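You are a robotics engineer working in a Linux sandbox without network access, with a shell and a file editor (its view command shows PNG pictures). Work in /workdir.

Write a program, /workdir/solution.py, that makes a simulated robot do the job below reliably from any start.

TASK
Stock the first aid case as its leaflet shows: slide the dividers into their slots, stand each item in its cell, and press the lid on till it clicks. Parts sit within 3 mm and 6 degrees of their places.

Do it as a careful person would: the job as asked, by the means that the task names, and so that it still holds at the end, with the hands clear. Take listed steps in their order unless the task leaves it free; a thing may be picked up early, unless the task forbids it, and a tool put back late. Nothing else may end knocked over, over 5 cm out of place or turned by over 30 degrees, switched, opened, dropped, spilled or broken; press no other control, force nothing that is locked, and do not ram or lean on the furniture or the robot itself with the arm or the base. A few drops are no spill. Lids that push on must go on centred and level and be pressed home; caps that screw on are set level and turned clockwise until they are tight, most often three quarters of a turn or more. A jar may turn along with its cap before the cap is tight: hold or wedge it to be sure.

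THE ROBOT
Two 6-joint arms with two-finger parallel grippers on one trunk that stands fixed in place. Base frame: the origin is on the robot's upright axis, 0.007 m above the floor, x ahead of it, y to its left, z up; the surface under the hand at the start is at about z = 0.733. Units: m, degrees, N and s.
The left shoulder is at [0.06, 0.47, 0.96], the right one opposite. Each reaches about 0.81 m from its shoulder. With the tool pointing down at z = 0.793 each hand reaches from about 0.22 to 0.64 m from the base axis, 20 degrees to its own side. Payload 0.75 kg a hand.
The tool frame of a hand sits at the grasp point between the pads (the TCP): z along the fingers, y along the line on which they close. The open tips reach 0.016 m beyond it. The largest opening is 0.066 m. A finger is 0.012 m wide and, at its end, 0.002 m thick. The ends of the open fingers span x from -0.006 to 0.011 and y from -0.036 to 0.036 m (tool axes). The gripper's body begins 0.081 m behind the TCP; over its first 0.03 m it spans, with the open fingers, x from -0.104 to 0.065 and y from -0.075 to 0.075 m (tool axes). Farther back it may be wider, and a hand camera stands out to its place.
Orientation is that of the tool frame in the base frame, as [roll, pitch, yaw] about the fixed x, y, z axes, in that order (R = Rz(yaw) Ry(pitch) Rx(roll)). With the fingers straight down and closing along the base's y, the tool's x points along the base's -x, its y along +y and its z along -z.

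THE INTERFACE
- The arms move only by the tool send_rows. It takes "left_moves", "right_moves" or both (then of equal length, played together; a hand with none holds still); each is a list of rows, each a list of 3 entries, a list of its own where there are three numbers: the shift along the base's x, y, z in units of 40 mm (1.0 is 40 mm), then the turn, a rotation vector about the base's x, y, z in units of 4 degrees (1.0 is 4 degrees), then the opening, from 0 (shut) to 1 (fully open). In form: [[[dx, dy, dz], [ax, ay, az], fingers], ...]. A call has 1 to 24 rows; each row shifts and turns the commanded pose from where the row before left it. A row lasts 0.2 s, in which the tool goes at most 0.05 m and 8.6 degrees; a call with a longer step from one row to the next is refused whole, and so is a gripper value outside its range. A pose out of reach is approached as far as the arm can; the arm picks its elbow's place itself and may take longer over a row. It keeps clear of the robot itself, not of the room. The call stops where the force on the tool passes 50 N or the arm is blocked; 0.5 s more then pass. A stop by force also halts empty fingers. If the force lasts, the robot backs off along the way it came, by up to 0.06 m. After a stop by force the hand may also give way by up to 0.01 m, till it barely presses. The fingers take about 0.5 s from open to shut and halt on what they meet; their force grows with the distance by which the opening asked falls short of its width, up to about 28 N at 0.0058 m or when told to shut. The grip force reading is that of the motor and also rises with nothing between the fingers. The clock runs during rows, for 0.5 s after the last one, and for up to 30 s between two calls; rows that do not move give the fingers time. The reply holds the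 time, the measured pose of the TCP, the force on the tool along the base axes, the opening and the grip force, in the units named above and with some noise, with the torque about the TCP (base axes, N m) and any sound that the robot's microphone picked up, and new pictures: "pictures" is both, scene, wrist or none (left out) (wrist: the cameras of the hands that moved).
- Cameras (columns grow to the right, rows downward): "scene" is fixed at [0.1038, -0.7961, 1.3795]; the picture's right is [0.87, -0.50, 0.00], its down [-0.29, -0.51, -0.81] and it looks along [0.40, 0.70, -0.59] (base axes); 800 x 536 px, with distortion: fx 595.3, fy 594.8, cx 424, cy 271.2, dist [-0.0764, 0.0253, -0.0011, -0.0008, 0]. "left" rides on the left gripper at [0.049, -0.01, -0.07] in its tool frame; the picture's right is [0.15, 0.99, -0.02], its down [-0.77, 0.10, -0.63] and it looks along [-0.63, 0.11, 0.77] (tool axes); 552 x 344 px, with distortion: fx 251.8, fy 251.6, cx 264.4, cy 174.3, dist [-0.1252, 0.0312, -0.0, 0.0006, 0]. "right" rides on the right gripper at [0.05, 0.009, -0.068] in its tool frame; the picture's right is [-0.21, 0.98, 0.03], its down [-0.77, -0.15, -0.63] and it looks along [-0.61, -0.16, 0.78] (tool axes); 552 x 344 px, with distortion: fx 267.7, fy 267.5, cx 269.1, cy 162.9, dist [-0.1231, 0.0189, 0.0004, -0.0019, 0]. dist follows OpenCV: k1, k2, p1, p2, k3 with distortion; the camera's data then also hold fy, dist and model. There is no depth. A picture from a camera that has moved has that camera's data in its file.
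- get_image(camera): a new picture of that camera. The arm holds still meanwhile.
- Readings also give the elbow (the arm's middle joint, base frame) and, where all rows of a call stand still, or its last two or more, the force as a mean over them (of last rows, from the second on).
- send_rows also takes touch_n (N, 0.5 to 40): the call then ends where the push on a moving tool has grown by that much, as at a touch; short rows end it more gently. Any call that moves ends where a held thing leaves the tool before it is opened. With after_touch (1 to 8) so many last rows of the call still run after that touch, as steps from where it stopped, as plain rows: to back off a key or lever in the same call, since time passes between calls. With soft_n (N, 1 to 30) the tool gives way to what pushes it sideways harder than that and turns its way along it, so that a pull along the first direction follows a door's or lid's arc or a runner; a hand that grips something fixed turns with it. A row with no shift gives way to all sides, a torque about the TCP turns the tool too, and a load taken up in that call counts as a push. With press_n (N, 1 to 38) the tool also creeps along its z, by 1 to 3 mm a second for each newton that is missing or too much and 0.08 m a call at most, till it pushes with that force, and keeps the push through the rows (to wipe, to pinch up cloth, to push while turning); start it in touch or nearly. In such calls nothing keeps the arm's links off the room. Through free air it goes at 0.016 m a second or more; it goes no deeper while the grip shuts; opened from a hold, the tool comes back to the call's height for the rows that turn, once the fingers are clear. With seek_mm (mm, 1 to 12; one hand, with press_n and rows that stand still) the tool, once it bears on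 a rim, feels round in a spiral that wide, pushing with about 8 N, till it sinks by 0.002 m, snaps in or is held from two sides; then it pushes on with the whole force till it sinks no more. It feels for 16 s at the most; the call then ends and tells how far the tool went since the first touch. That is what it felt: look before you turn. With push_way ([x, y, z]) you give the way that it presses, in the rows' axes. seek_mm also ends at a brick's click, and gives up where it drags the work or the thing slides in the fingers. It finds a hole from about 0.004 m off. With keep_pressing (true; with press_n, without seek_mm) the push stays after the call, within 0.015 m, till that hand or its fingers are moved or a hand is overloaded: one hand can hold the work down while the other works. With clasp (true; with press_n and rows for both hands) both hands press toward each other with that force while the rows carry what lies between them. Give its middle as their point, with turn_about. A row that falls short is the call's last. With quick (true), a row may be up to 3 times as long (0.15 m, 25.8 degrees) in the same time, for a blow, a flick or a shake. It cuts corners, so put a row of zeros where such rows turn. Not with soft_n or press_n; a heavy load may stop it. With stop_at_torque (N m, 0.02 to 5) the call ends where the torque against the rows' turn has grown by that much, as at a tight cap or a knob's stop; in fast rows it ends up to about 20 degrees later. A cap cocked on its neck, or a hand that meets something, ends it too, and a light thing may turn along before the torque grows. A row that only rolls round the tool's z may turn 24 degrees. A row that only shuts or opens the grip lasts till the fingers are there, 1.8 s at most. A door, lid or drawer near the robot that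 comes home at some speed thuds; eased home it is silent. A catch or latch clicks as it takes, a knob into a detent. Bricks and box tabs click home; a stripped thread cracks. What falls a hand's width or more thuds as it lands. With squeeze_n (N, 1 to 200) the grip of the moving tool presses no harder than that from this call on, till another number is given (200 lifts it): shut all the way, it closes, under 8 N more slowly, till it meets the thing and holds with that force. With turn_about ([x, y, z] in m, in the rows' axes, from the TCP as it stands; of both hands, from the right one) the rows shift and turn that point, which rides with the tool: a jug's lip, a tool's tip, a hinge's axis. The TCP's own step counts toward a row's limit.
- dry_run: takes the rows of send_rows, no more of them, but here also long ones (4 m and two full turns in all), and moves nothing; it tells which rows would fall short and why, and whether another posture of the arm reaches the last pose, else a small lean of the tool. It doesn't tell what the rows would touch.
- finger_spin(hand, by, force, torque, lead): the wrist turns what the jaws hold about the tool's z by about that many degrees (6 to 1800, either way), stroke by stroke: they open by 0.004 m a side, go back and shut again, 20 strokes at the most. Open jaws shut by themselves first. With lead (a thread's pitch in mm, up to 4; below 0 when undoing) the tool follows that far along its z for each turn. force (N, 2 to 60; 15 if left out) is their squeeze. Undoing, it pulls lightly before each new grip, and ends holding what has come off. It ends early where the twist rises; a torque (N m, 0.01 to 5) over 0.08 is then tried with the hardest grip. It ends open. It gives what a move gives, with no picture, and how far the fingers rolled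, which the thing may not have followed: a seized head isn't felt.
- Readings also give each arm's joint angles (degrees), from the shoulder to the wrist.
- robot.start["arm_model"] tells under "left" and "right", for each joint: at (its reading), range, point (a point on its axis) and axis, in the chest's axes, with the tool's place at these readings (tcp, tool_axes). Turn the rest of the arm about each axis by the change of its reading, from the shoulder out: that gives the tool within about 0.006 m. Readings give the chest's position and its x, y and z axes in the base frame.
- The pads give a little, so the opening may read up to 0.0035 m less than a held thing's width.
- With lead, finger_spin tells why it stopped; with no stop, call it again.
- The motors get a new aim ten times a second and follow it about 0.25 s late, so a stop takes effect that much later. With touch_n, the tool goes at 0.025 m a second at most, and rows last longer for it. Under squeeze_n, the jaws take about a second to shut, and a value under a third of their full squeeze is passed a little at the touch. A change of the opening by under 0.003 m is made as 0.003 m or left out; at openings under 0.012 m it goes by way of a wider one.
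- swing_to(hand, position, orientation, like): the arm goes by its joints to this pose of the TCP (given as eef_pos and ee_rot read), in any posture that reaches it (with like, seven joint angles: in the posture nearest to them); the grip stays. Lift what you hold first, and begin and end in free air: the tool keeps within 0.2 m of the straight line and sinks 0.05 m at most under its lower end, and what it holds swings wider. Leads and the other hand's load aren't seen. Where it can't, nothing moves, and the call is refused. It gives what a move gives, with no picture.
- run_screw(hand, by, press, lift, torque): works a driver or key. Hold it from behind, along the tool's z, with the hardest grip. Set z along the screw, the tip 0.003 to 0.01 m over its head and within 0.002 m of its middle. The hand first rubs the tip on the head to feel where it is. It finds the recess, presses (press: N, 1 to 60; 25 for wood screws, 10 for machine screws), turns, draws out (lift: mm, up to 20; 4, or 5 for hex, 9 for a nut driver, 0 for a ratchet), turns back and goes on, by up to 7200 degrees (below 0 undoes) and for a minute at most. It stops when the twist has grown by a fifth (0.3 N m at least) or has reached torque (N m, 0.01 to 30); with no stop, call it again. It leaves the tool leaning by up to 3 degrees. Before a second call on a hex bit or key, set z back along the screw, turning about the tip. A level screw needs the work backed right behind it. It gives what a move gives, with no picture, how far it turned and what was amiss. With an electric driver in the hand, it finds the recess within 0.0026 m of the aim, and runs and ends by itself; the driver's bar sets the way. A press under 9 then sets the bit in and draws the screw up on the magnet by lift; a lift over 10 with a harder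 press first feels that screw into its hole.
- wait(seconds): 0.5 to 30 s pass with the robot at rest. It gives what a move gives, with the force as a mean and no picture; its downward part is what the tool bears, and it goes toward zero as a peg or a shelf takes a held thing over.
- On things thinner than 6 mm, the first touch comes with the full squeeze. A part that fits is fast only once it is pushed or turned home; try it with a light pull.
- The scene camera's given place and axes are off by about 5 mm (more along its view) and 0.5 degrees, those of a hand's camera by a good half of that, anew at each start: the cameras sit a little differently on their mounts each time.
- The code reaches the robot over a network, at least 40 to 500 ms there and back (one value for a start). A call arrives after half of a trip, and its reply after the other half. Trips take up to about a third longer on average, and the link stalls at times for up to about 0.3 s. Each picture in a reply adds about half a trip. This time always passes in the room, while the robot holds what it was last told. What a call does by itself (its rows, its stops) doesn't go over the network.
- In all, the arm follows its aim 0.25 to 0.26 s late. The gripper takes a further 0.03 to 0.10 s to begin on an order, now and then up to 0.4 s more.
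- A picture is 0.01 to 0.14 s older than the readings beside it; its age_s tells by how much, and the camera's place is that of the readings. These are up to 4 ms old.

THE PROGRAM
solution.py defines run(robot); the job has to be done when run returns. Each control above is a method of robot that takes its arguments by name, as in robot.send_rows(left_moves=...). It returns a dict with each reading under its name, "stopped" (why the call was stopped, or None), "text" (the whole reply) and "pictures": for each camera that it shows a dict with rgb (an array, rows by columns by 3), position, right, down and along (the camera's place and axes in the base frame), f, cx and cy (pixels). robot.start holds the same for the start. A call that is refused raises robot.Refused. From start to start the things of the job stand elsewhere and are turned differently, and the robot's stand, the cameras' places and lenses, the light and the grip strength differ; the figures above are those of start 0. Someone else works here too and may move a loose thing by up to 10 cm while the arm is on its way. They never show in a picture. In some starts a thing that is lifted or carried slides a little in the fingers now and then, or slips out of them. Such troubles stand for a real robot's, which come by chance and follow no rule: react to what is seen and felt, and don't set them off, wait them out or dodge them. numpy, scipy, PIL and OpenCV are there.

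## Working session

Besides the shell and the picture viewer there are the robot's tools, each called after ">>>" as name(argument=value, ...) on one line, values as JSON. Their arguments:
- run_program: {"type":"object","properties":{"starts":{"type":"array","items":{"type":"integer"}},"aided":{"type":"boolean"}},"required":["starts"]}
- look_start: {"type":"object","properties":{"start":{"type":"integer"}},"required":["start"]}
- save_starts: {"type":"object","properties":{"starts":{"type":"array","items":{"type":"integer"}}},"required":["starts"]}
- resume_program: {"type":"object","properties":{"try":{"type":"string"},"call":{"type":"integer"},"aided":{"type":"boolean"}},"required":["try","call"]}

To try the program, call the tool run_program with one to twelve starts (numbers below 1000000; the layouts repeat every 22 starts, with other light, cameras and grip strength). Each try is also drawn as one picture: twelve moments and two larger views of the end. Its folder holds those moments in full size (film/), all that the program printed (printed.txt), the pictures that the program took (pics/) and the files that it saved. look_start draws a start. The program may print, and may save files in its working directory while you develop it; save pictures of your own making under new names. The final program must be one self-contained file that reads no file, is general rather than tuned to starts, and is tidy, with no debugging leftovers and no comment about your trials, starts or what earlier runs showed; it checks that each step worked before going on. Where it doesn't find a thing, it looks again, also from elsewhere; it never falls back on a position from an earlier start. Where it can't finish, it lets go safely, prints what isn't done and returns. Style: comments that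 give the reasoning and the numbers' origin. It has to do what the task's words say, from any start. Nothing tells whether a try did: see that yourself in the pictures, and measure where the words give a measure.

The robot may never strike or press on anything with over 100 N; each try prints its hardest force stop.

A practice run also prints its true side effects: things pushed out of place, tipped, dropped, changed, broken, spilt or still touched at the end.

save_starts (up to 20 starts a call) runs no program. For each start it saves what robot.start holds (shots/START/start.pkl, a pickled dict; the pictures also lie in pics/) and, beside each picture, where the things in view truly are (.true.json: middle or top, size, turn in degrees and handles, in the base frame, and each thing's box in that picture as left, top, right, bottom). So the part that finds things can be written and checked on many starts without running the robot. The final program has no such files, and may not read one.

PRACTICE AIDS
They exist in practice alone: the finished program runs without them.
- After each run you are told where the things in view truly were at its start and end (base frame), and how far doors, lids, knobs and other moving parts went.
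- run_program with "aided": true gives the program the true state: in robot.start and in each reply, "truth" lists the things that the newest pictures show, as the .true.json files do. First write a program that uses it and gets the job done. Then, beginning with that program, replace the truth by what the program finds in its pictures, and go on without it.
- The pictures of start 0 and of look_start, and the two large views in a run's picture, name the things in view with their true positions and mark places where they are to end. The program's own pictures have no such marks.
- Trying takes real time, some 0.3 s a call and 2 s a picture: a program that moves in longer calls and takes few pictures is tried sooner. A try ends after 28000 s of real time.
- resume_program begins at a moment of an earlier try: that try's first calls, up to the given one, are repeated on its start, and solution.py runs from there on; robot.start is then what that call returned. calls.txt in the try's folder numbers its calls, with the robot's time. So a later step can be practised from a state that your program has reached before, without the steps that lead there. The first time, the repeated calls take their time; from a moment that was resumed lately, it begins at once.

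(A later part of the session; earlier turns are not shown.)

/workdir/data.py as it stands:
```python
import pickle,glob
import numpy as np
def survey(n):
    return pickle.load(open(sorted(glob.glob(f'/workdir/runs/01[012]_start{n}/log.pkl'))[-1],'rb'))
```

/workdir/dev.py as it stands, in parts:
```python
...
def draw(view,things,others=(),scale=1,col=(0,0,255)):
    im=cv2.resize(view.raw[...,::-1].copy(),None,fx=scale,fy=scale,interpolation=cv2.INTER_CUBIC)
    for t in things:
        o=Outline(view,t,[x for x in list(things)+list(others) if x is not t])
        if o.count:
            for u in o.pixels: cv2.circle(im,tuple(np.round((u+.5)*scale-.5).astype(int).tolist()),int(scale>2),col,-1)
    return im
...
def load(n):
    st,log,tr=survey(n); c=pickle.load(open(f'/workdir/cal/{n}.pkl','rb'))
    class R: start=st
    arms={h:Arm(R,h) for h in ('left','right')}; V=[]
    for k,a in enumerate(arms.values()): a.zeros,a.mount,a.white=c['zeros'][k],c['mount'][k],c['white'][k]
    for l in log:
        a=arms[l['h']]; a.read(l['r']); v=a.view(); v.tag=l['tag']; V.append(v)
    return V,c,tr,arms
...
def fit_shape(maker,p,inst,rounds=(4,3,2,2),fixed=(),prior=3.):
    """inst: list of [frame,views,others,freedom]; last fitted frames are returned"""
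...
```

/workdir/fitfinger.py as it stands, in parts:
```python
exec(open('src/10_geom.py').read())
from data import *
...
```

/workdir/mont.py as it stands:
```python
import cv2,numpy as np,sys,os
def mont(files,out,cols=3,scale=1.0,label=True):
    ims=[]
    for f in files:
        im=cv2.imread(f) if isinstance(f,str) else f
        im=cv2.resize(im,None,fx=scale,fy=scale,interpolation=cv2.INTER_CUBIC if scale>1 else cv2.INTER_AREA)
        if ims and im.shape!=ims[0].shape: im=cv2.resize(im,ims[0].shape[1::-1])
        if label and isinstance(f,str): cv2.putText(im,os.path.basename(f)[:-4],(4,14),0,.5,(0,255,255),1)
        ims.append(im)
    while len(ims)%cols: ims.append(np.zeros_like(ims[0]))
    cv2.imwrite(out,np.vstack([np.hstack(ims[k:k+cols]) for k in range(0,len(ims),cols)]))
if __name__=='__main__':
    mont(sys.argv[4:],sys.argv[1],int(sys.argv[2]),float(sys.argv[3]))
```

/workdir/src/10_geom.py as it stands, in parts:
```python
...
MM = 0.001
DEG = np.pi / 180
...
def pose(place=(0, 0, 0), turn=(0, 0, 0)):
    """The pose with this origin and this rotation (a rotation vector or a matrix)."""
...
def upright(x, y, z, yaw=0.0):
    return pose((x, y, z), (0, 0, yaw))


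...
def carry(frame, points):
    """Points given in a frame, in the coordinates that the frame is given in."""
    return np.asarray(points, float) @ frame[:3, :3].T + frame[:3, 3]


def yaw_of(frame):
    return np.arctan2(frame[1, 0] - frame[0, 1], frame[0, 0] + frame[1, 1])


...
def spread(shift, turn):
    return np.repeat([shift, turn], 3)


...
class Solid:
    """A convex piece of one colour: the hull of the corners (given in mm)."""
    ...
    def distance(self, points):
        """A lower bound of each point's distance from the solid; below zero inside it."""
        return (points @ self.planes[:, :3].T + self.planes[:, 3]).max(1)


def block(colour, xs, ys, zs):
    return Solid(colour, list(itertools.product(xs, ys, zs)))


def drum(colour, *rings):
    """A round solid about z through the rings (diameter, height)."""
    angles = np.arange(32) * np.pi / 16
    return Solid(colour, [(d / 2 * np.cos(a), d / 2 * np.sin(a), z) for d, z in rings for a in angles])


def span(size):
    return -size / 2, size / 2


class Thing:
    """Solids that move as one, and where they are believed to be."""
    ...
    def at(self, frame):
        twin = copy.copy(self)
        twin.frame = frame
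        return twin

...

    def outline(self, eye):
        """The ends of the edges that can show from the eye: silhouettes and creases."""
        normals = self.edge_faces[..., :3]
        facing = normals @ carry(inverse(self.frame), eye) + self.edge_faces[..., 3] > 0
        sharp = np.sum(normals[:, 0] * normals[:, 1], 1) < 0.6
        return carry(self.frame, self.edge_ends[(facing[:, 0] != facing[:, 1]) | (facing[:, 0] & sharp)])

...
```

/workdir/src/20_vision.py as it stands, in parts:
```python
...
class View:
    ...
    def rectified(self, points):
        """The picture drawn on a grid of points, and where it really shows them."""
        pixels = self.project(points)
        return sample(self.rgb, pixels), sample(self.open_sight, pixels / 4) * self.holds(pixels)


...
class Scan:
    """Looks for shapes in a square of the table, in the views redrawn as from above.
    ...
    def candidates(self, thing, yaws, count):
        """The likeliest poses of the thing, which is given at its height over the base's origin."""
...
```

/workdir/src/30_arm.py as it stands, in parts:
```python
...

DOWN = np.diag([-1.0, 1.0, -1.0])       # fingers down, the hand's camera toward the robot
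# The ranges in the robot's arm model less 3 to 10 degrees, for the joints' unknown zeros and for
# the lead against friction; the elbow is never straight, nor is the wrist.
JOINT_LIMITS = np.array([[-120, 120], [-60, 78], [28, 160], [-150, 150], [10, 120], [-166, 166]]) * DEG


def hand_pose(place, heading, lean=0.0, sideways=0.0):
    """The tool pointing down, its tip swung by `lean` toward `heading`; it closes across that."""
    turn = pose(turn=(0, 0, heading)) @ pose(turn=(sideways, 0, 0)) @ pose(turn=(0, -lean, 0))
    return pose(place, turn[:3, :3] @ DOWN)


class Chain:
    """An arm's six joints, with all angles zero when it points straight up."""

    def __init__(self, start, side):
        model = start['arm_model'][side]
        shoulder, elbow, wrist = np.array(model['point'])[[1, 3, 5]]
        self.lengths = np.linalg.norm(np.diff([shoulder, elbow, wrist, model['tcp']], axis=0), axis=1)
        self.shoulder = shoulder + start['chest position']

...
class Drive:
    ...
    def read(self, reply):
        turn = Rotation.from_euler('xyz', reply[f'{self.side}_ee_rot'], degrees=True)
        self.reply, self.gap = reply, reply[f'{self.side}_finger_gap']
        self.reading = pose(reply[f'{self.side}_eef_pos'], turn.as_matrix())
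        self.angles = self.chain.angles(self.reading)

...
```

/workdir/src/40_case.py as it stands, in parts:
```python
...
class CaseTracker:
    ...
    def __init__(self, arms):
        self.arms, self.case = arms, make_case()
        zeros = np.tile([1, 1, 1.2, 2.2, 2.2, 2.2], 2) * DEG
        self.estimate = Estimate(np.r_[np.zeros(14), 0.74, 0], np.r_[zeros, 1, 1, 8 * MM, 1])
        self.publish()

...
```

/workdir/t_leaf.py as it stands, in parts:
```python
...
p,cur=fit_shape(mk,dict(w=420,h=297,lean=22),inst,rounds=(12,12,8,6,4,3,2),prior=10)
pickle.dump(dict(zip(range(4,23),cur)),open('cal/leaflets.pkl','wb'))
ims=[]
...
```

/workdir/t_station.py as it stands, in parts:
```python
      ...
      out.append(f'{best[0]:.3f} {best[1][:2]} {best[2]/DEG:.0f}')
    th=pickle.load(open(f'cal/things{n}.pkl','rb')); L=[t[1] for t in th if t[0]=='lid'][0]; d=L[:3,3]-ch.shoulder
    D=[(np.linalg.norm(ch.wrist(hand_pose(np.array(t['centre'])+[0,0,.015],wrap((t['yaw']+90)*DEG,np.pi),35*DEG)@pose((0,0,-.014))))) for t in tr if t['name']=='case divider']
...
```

View /workdir/v/a.png

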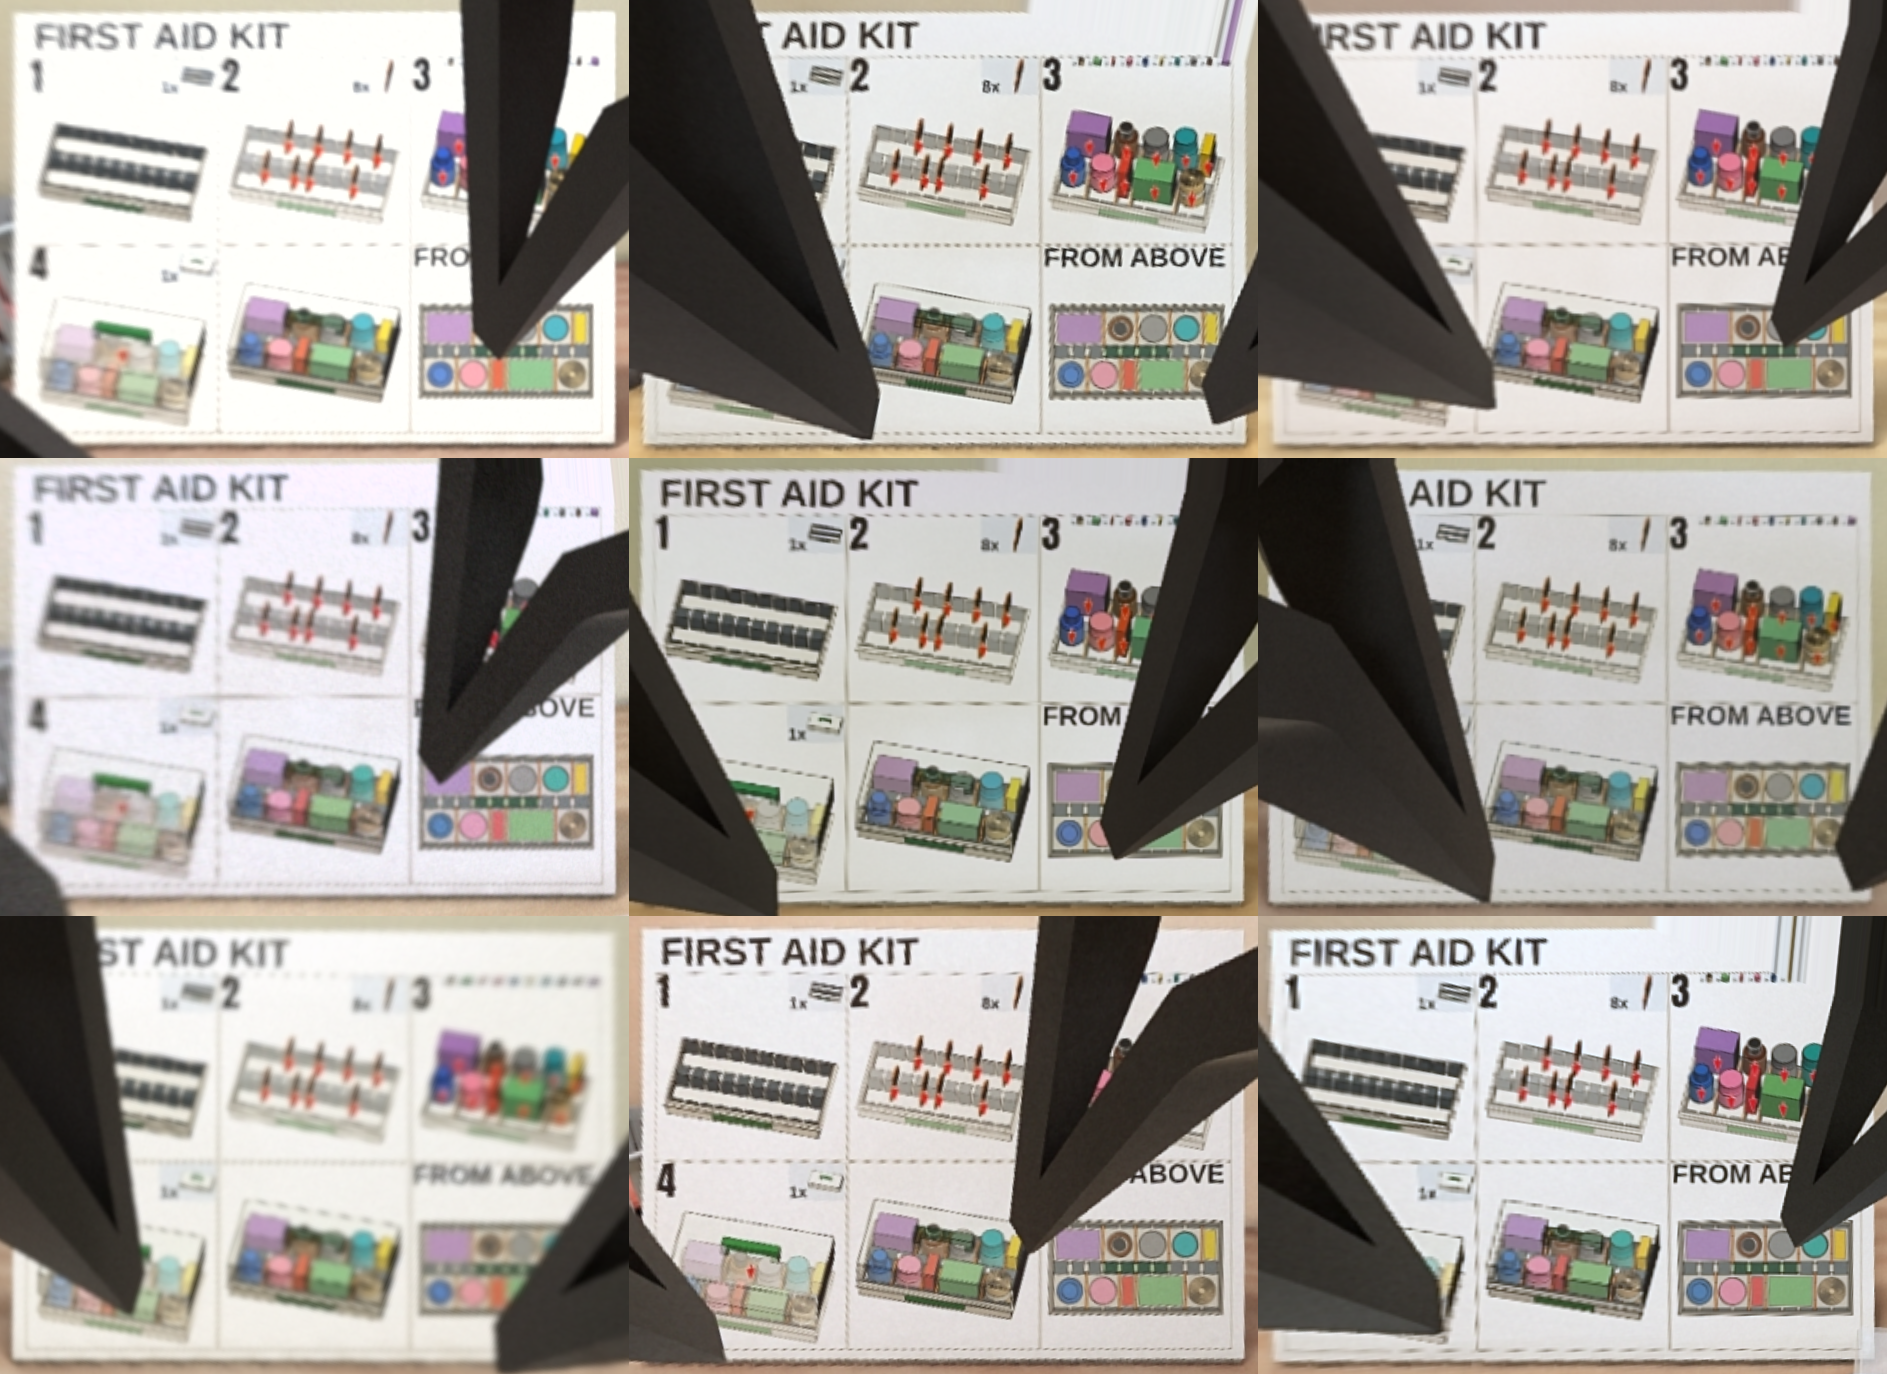

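```bash
cd /workdir && export OMP_NUM_THREADS=1 OPENBLAS_NUM_THREADS=1
cat > t_leaf2.py <<'E'
from dev import *
L=pickle.load(open('cal/leaflets.pkl','rb'))
SHEET=pose(turn=(60*DEG,0,0))
def slab(colour,xs,ys,zs): return Solid(colour,carry(SHEET,list(itertools.product(xs,ys,zs))))
LEAFLET=Thing('leaflet',[slab('white',span(421.4),(0,301),(-1,0)),slab('rib',(73.3,195.8),(31.4,97.2),(0,.1))])
FOOT=Thing('leaflet',[block('white',span(421),(0,24),(0,6))])
cells=dict(purple=(1,1.5),brown=(1,4),grey=(1,6),teal=(1,8),yellow=(1,9.5),blue=(-1,1),pink=(-1,3),red=(-1,4.5),green=(-1,6.5),beige=(-1,9))
C={k:[] for k in cells}; ims=[]
for n in range(4,23):
    V,c,tr,arms=load(n); z=c['case'][2,3]; t0=time.time()
    vs=[v for v in V if v.tag in('leaflet','case') and v.arm.side=='right']
    sc=Scan(vs,carry(c['case'],[0,.2,0]),.32)
    G=sc.candidates(FOOT.at(pose((0,0,z))),yaw_of(c['case'])+np.arange(-30,31,1.5)*DEG,4)
    F=[Fit(LEAFLET.at(g.frame),vs,(),ON_TABLE,(12,8,4,2)) for g in G]
    print(n,np.array(sc.scores),[('%.2f'%f.support,int(1000*np.linalg.norm(f.thing.place-L[n][:3,3]))) for f in F],'%.1f'%(time.time()-t0))
    f=max(F,key=lambda f:f.support)
    for v in V:
        if v.tag!='leaflet': continue
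        g=Fit(f.thing,[v],(),np.diag(spread(3*MM,.5*DEG)),(3,2))
        P=g.thing.frame@SHEET@pose((.1345,.0643,0))
        X,Y=np.meshgrid(np.arange(-160,160.),np.arange(100,-100.,-1)); im,ok=v.rectified(carry(P,np.stack([X,Y,0*X],-1)*.464*MM))
        paper=np.median(im[(ok>.9)&(np.abs(Y)>80)],0); im=im/paper
        if ok.mean()>.8: ims.append((im*230).clip(0,255).astype(np.uint8)[...,::-1])
        for k,(r,u) in cells.items():
            m=(np.abs(X-(u-5)*25)<(6 if k in('yellow','red') else 13))&(np.abs(Y-r*35.1)<13)
            if ok[m].min()>.9: C[k].append(im[m].mean(0))
for k,x in C.items(): x=np.array(x); print(k,len(x),x.mean(0),x.std(0),(x/x.mean(1,keepdims=True)).mean(0),(x/x.mean(1,keepdims=True)).std(0))
mont(ims[:15],'v/a.png',5,1)
E
python3 t_leaf2.py 2>&1 | tail -32
```

```text
4 [0.36 0.27 0.27 0.26] [('0.89', 0), ('0.23', 300), ('0.22', 193), ('0.20', 167)] 1.8
5 [0.35 0.28 0.27 0.25] [('0.88', 0), ('0.28', 158), ('0.32', 169), ('0.28', 138)] 1.6
6 [0.39 0.32 0.29 0.28] [('0.89', 0), ('0.31', 112), ('0.37', 104), ('0.21', 145)] 1.5
7 [0.37 0.28 0.28 0.27] [('0.89', 4), ('0.26', 224), ('0.29', 207), ('0.33', 242)] 1.5
8 [0.37 0.34 0.29 0.21] [('0.30', 172), ('0.89', 0), ('0.30', 158), ('0.29', 282)] 1.6
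9 [0.36 0.3  0.29 0.27] [('0.81', 1), ('0.23', 148), ('0.22', 137), ('0.23', 152)] 1.6
10 [0.36 0.34 0.33 0.32] [('0.91', 0), ('0.25', 173), ('0.22', 202), ('0.21', 189)] 1.7
11 [0.37 0.29 0.28 0.24] [('0.93', 0), ('0.23', 192), ('0.26', 175), ('0.40', 276)] 1.7
12 [0.36 0.34 0.32 0.31] [('0.89', 0), ('0.89', 0), ('0.66', 36), ('0.63', 63)] 1.7
13 [0.32 0.3  0.29 0.27] [('0.86', 0), ('0.27', 220), ('0.26', 235), ('0.21', 221)] 1.8
14 [0.33 0.25 0.23 0.23] [('0.83', 0), ('0.32', 261), ('0.26', 256), ('0.27', 256)] 1.7
15 [0.38 0.3  0.28 0.27] [('0.91', 0), ('0.91', 0), ('0.23', 42), ('0.30', 272)] 1.6
16 [0.33 0.31 0.31 0.27] [('0.92', 0), ('0.25', 247), ('0.32', 219), ('0.35', 323)] 1.7
17 [0.36 0.26 0.25 0.24] [('0.88', 0), ('0.27', 154), ('0.27', 152), ('0.23', 157)] 1.8
18 [0.4  0.29 0.27 0.27] [('0.89', 0), ('0.25', 218), ('0.24', 158), ('0.20', 148)] 1.6
19 [0.37 0.34 0.32 0.25] [('0.92', 0), ('0.21', 194), ('0.20', 172), ('0.27', 320)] 1.7
20 [0.37 0.31 0.31 0.3 ] [('0.91', 0), ('0.23', 187), ('0.23', 191), ('0.21', 126)] 1.7
21 [0.37 0.29 0.28 0.27] [('0.85', 2), ('0.26', 168), ('0.26', 140), ('0.25', 152)] 1.6
22 [0.36 0.33 0.32 0.29] [('0.86', 4), ('0.24', 122), ('0.27', 111), ('0.25', 99)] 1.7
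purple 29 [0.77 0.64 0.79] [0.04 0.03 0.02] [1.05 0.87 1.08] [0.02 0.01 0.03]
brown 29 [0.52 0.46 0.4 ] [0.04 0.02 0.02] [1.12 1.   0.88] [0.03 0.01 0.03]
grey 25 [0.67 0.66 0.63] [0.04 0.03 0.02] [1.03 1.01 0.97] [0.02 0.01 0.02]
teal 21 [0.41 0.72 0.69] [0.03 0.04 0.04] [0.68 1.19 1.14] [0.06 0.04 0.04]
yellow 21 [0.91 0.81 0.41] [0.04 0.03 0.07] [1.28 1.15 0.57] [0.05 0.04 0.09]
blue 34 [0.41 0.54 0.7 ] [0.03 0.03 0.03] [0.75 0.97 1.27] [0.03 0.03 0.04]
pink 34 [0.94 0.69 0.74] [0.03 0.03 0.03] [1.19 0.87 0.94] [0.02 0.02 0.02]
red 30 [0.86 0.49 0.42] [0.05 0.02 0.04] [1.46 0.83 0.71] [0.06 0.04 0.05]
green 25 [0.62 0.78 0.58] [0.04 0.02 0.02] [0.94 1.19 0.88] [0.03 0.02 0.03]
beige 22 [0.63 0.57 0.46] [0.03 0.02 0.02] [1.14 1.02 0.84] [0.02 0.01 0.02]
```

View /workdir/v/a.png

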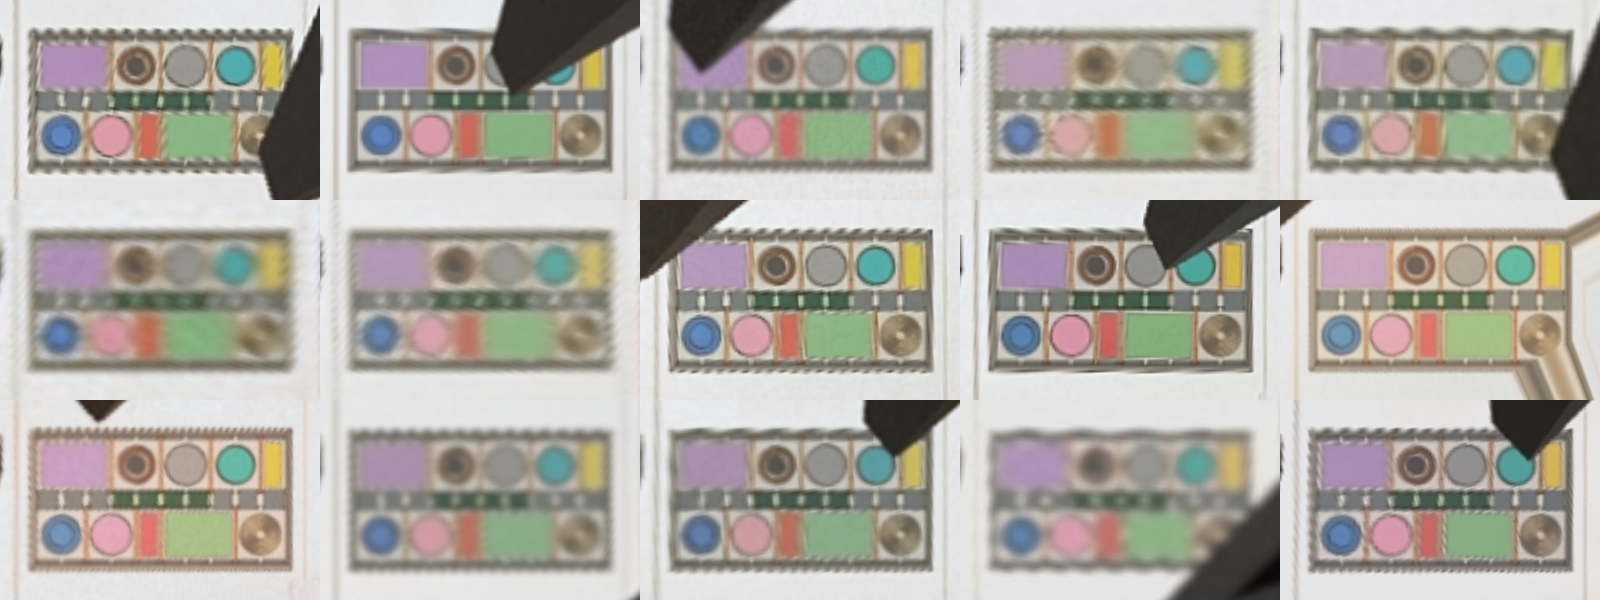

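```bash
cd /workdir && df -h . | tail -1; du -sh runs shots; ls runs/012_start4 runs/012_start4/pics | head -20; head -5 runs/012_start4/calls.txt; python3 -c "
import pickle
s=pickle.load(open('shots/0/start.pkl','rb'))
print(s['arm_model']['left']['range'], s['arm_model']['left']['at'])
from data import survey
st,log,tr=survey(4); print(log[0]['r']['text']); print(tr[0]); print({k:v for k,v in log[0]['r']['pictures']['left'].items() if k!='rgb'})
"; for n in 4 5 6 7; do python3 -c "
import pickle,numpy as np
c=pickle.load(open('cal/$n.pkl','rb')); print([ (m[:3,3]*1000).round(0) for m in c['mount']], [m[:3,2].round(2) for m in c['mount']])"; done
```

```text
/dev/vda        252G  2.8G   79G   4% /
1023M	runs
208M	shots
[[-175.0, 175.0], [-104.0, 70.0], [0.0, 0.0], [2.0, 178.0], [-175.0, 175.0], [-105.0, 126.0], [-175.0, 175.0]] [41.21, 9.66, 0.0, 83.76, 0.14, 87.68, 41.01]
t: 7.3
left_eef_pos: [0.3677, 0.1401, 1.0291]
left_ee_rot: [-179.8, -8.2, 165.1]
left_force: [-9.5, 10.3, -5.7]
left_torque: [-0.12, 0.0, -0.01]
left_finger_gap: 0.066
left_gripper_force: 0.1
left_joint angles: [45.1, 23.8, 0.0, 63.1, 4.3, 100.2, 30.6]
left_elbow: [0.184, 0.346, 1.2101]
right_eef_pos: [0.3016, -0.4004, 1.0539]
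right_ee_rot: [179.0, -21.7, 179.8]
right_force: [8.7, 2.3, 2.1]
right_torque: [0.08, -0.3, -0.06]
right_finger_gap: 0.066
right_gripper_force: 0.0
right_joint angles: [11.8, -6.8, 0.0, 101.7, 5.6, 106.1, 12.6]
right_elbow: [0.0829, -0.4651, 1.2652]
left joints allow a turn about the tool's z of: [200.0, -140.0]
chest position: [0.0001, 0.0001, 0.9598]
chest axes: [[1.0, 0.0, 0.0], [0.0, 1.0, 0.0], [0.0, 0.0, 1.0]]
{'name': 'first aid case', 'centre': [0.492, 0.048, 0.764], 'size': [0.264, 0.142, 0.036], 'yaw': -75.0, 'tilt': 0, 'foot_top_z': [0.746, 0.783]}
{'position': array([0.3217, 0.1392, 1.1087]), 'right': array([-0.0068,  0.9999,  0.0096]), 'down': array([0.9131, 0.0023, 0.4075]), 'along': array([ 0.4075,  0.0115, -0.9132]), 'f': 289.3, 'cx': 278.8, 'cy': 161.7, 'fy': 289.9, 'dist': array([-0.132 ,  0.0159, -0.0003,  0.0013,  0.    ]), 'model': 'radial', 'age_s': 0.106}
[array([ 58., -16., -76.]), array([ 49.,  17., -74.])] [array([-0.52,  0.12,  0.84]), array([-0.61, -0.19,  0.77])]
[array([ 48., -15., -72.]), array([ 48.,  12., -65.])] [array([-0.64,  0.17,  0.75]), array([-0.55, -0.18,  0.81])]
[array([ 54., -14., -77.]), array([ 52.,  16., -69.])] [array([-0.59,  0.13,  0.8 ]), array([-0.58, -0.11,  0.8 ])]
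[array([ 52., -11., -74.]), array([ 53.,  17., -72.])] [array([-0.53,  0.18,  0.83]), array([-0.56, -0.13,  0.81])]ls: cannot access 'runs/012_start4': No such file or directory
ls: cannot access 'runs/012_start4/pics': No such file or directory
head: cannot open 'runs/012_start4/calls.txt' for reading: No such file or directory
```

```bash
cd /workdir && ls runs/011_start4 runs/011_start4/pics | head -12; head -4 runs/011_start4/calls.txt; python3 - <<'E'
import re
s=open('src/10_geom.py').read()
s=s.replace('''    def outline(self, eye):
        """The ends of the edges that can show''','''    def outline(self, eye):
        """The ends of the edges that can show''')
s=s.replace('''        return (points @ self.planes[:, :3].T + self.planes[:, 3]).max(1)

''','''        return (points @ self.planes[:, :3].T + self.planes[:, 3]).max(1)

    def skin(self, spacing):
        """Points on the surface, about so far apart."""
        points = []
        for triangle in self.corners[ConvexHull(self.corners).simplices]:
            steps = int(3 * np.ptp(triangle, axis=0).max() / spacing) + 1
            a, b = np.triu_indices(steps + 1)
            points.append(np.c_[a, b - a, steps - b] @ triangle / steps)
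        points = np.concatenate([self.corners, *points])
        return points[np.unique(np.round(points / spacing), axis=0, return_index=True)[1]]

''')
open('src/10_geom.py','w').write(s)
E
cat > src/15_models.py <<'E'


# ----------------------------------------------------------------------------
# The hand and the kit. Sizes are in mm, as measured on them with the hands' cameras.
# Each part's origin is in the middle of its foot.
# ----------------------------------------------------------------------------

DOWN = np.diag([-1.0, 1.0, -1.0])       # fingers down, the hand's camera toward the robot
TIP = np.array([3.5, 0, 16]) * MM       # the middle of the fingers' ends, in the tool's frame
# The gripper's rail, motor and spare bracket, each with some 4 mm added for safety.
HAND = [block('hidden', span(76), span(158), (-115, -77)), block('hidden', span(68), span(76), (-230, -115)),
        block('hidden', (-108, -34), span(52), (-144, -86))]


def hand_pose(place, heading, lean=0.0, sideways=0.0):
    """The tool pointing down, its tip swung by `lean` toward `heading`; it closes across that."""
    turn = pose(turn=(0, 0, heading)) @ pose(turn=(sideways, 0, 0)) @ pose(turn=(0, -lean, 0))
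    return pose(place, turn[:3, :3] @ DOWN)


@functools.lru_cache(maxsize=None)
def make_fingers(gap):
    """In the tool's frame. The fingers are wedges, and only their tips close on each other."""
    wedge = [(x, y, 16) for x in (-1.3, 8.4) for y in (0, 2.2)]
    wedge += [(x, y, -40) for x in (-21.1, 19.9) for y in (5.4, 25.8)]
    root = [(x, y, -40) for x in (-21.1, 21) for y in (5.4, 26)]
    root += [(x, y, z) for x in (-27, 29) for y in (6, 29) for z in (-47, -81)]
    return Thing('fingers', [Solid(colour, [(x, side * (gap / 2 + y), z) for x, y, z in corners])
                             for side in (-1, 1) for colour, corners in (('finger', wedge), ('hidden', root))])


class Part(Thing):
    """A thing to be handled, with all poses of the tool (`grips`, in its frame) that can hold it.

    A hold is the place for the fingers' ends, the hand's heading (degrees) and the width there.
    `turns` are the rotations that leave it looking the same; `squeeze` is in newtons.
    """

    def __init__(self, name, solids, holds, sideways=(0,), turns=2, squeeze=200):
        super().__init__(name, solids)
        self.turns = np.array([upright(0, 0, 0, 2 * np.pi * k / turns) for k in range(turns)])
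        self.squeeze = squeeze
        ways = list(itertools.product(holds, range(-140, 141, 5), sideways))
        self.grips = np.array([hand_pose(np.multiply(place, MM), heading * DEG, lean * DEG, side * DEG)
                               for (place, heading, _), lean, side in ways]) @ pose(-TIP)
        self.widths = np.array([width * MM for (_, _, width), _, _ in ways])


PITCH, UNITS = 25, 10           # each row of the case is ten units long, with slots between them
ROW = 35.1                      # from the spine's middle to a row's
FLOOR, RIM = 6, 36              # heights in the case
FAR, NEAR = 1, -1               # the rows; the near one lies along the wall with the label


def make_case():
    """x runs to the right and y away from the label; grey ribs with chamfers form the slots."""
    length, width = 249.6, 128.2    # inside
    solids = [block('white', span(length), span(width), (2.6, FLOOR))]
    holds = [((side * 128.3, y, 21), 90, 7) for side in (-1, 1) for y in (-45, -25, 25)]       # end walls
    for k in range(UNITS):
        left, right = (k - UNITS / 2) * PITCH + np.array([1.85, PITCH - 1.85])
        profile = [(x, z) for x in (left, right) for z in (FLOOR, RIM - 3)]
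        profile += [(left + 1.6, RIM), (right - 1.6, RIM)]
        for ys in (span(20), (width / 2 - 4.4, width / 2), (-width / 2, 4.4 - width / 2)):
            solids.append(Solid('rib', [(x, y, z) for y in ys for x, z in profile]))
        if k:
            solids.append(block('white', (left - 5.3, left + 1.6), span(12.2), (FLOOR, RIM)))
        holds.append((((left + right) / 2, 0, 18), 0, 20))                                      # spine
    for side in (-1, 1):
        for out, zs in ((np.array([0, 2.5]), (2.6, RIM)), (np.array([2.5, 7]), (26.6, 27.2))):  # wall, flange
            solids.append(block('white', span(length + 2 * out[1]), side * (width / 2 + out), zs))
            solids.append(block('white', side * (length / 2 + out), span(width + 2 * out[0]), zs))
    return Part('case', solids, holds)


def carton(name, colour, length, height):
    """Held above the case's rim and its own middle, and gently; a thin one also by its faces."""
    holds = [((0, 0, z), 0, 43.6) for z in (37, height - 12)] + [((0, 0, 49), 90, length)] * (length < 20)
    return Part(name, [block(colour, span(length), span(43.6), (0, height))], holds, (-15, -7, 0, 7, 15), squeeze=10)


def round_item(name, *solids):
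    width = np.ptp(solids[0].corners[:, 0]) / MM
    return Part(name, solids, [((0, 0, z), 0, width) for z in (36, 42)], turns=24, squeeze=12)


CASE = make_case()
DIVIDER = Part('divider', [block('orange', span(2.8), span(56.7), (0, 29)),
                           block('orange', span(2.8), span(25.6), (29, 44))],
               [((0, 0, z), 90, 2.8) for z in (30, 36)])
ITEMS = [
    carton('exam glove box', 'purple', 65.6, 62),
    carton('gauze pad box', 'green', 65.6, 58),
    carton('bandage strip box', 'red', 16.7, 66),
    carton('alcohol wipe box', 'yellow', 16.7, 60),
    round_item('burn gel jar', drum('pink', (40, 0), (42, 56))),
    round_item('cotton ball jar', drum('grey', (40, 0), (42, 56))),
    round_item('elastic bandage', drum('beige', (41, 0), (42, 55))),
    round_item('cold spray can', drum('teal', (38.7, 0), (38, 71))),
    round_item('eye wash bottle', drum('blue', (39, 0), (39, 47), (37, 49)), drum('blue', (25.5, 49), (25.5, 68))),
    round_item('iodine bottle', drum('brown', (38, 0), (38, 48), (33, 52)), drum('black', (23.7, 52), (23.7, 70))),
]
# Only the handle of the clear lid shows well, so its body is kept apart.
LID = Part('lid', [block('green', span(99), span(15), (75.5, 85))]
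           + [block('green', (side * 38.7, side * 49.5), span(15), (59, 75.5)) for side in (-1, 1)],
           [((0, 0, 70), 0, 15)], range(-30, 31, 10))
LID_BODY = Thing('lid', [block('hidden', span(264), span(142), (0, 60))])
TRAYS = {'left': Thing('item tray', [block('white', span(284), span(254), (6, 8))]),
         'right': Thing('divider tray', [block('white', span(290), span(328), (6, 8))])}

SHEET = pose(turn=(60 * DEG, 0, 0))     # the leaflet leans back; y runs up the sheet
PANEL = SHEET @ pose((134.5 * MM, 64.3 * MM, 0))     # its drawing of the stocked case from above
PANEL_SCALE = 0.464
LEAFLET = Thing('leaflet', [Solid(colour, carry(SHEET, list(itertools.product(*sides)))) for colour, *sides in (
    ('white', span(421.4), (0, 301), (-1, 0)), ('rib', (73.3, 195.8), (31.4, 97.2), (0, 0.1)))])
LEAFLET_FOOT = Thing('leaflet', [block('white', span(421), (0, 24), (0, 6))])   # as it looks from above
# The items' colours in print, as shares of the paper's red, green and blue.
INKS = {'purple': (.77, .64, .79), 'green': (.62, .78, .58), 'red': (.86, .49, .42), 'yellow': (.91, .81, .41),
        'pink': (.94, .69, .74), 'grey': (.67, .66, .63), 'beige': (.63, .57, .46), 'teal': (.41, .72, .69),
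        'blue': (.41, .54, .70), 'brown': (.52, .46, .40)}
E
python3 - <<'E'
s=open('/workdir/src/30_arm.py').read()
a=s.index('DOWN = np.diag'); b=s.index('# The ranges in')
s=s[:a]+s[b:]
a=s.index('def hand_pose'); b=s.index('class Chain')
s=s[:a]+s[b:]
s=s.replace("[28, 160]","[22, 160]")
open('/workdir/src/30_arm.py','w').write(s)
s=open('/workdir/src/40_case.py').read()
s=s.replace("arms, make_case()","arms, CASE.at(None)")
open('/workdir/src/40_case.py','w').write(s)
E
export OMP_NUM_THREADS=1 OPENBLAS_NUM_THREADS=1; cat > /tmp/a.py <<'E'
import sys,time; sys.path.insert(0,'/workdir'); t=time.time()
from dev import *
print(time.time()-t); t=time.time()
print([len(s.skin(8*MM)) for s in HAND],[len(s.skin(3*MM)) for s in make_fingers(0).solids],time.time()-t)
# the lid's body and the other hand, as seen
def mk(a=264,b=142,h=60): return Thing('lid',[block('white',span(a),span(b),(0,h))])
inst=[];ims=[]
for n in range(4,23):
    V,c,tr,arms=load(n); th=pickle.load(open(f'cal/things{n}.pkl','rb')); L=[t[1] for t in th if t[0]=='lid'][0]
    vs=[v for v in V if v.arm.side=='right' and v.tag in('tray','lid','thing')]
    inst.append([L,vs,(),np.diag([.001,.001,.0003,0,0,.3*DEG])])
    if n in(5,8,17): ims+=[draw(v,[mk().at(L)],scale=1.5) for v in vs[2:5:2]]
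fit_shape(mk,dict(a=264,b=142,h=60),inst,rounds=(6,4,3,2,2))
mont(ims,'v/a.png',2,1)
E
python3 /tmp/a.py 2>&1 | tail
```

```text
runs/011_start4:
calls.txt
film
film.png
log.pkl
pics
printed.txt
solution.py

runs/011_start4/pics:
000_left.json
000_left.png
1 2.4 s send_rows
2 5.0 s send_rows
3 7.3 s send_rows
4 9.7 s send_rows
0.7795164585113525
[642, 702, 346] [636, 1033, 636, 1033] 0.07250642776489258
19 support 0.62 {'a': 262.62, 'b': 139.8, 'h': 58.17} [0.06 0.04 0.05]
```

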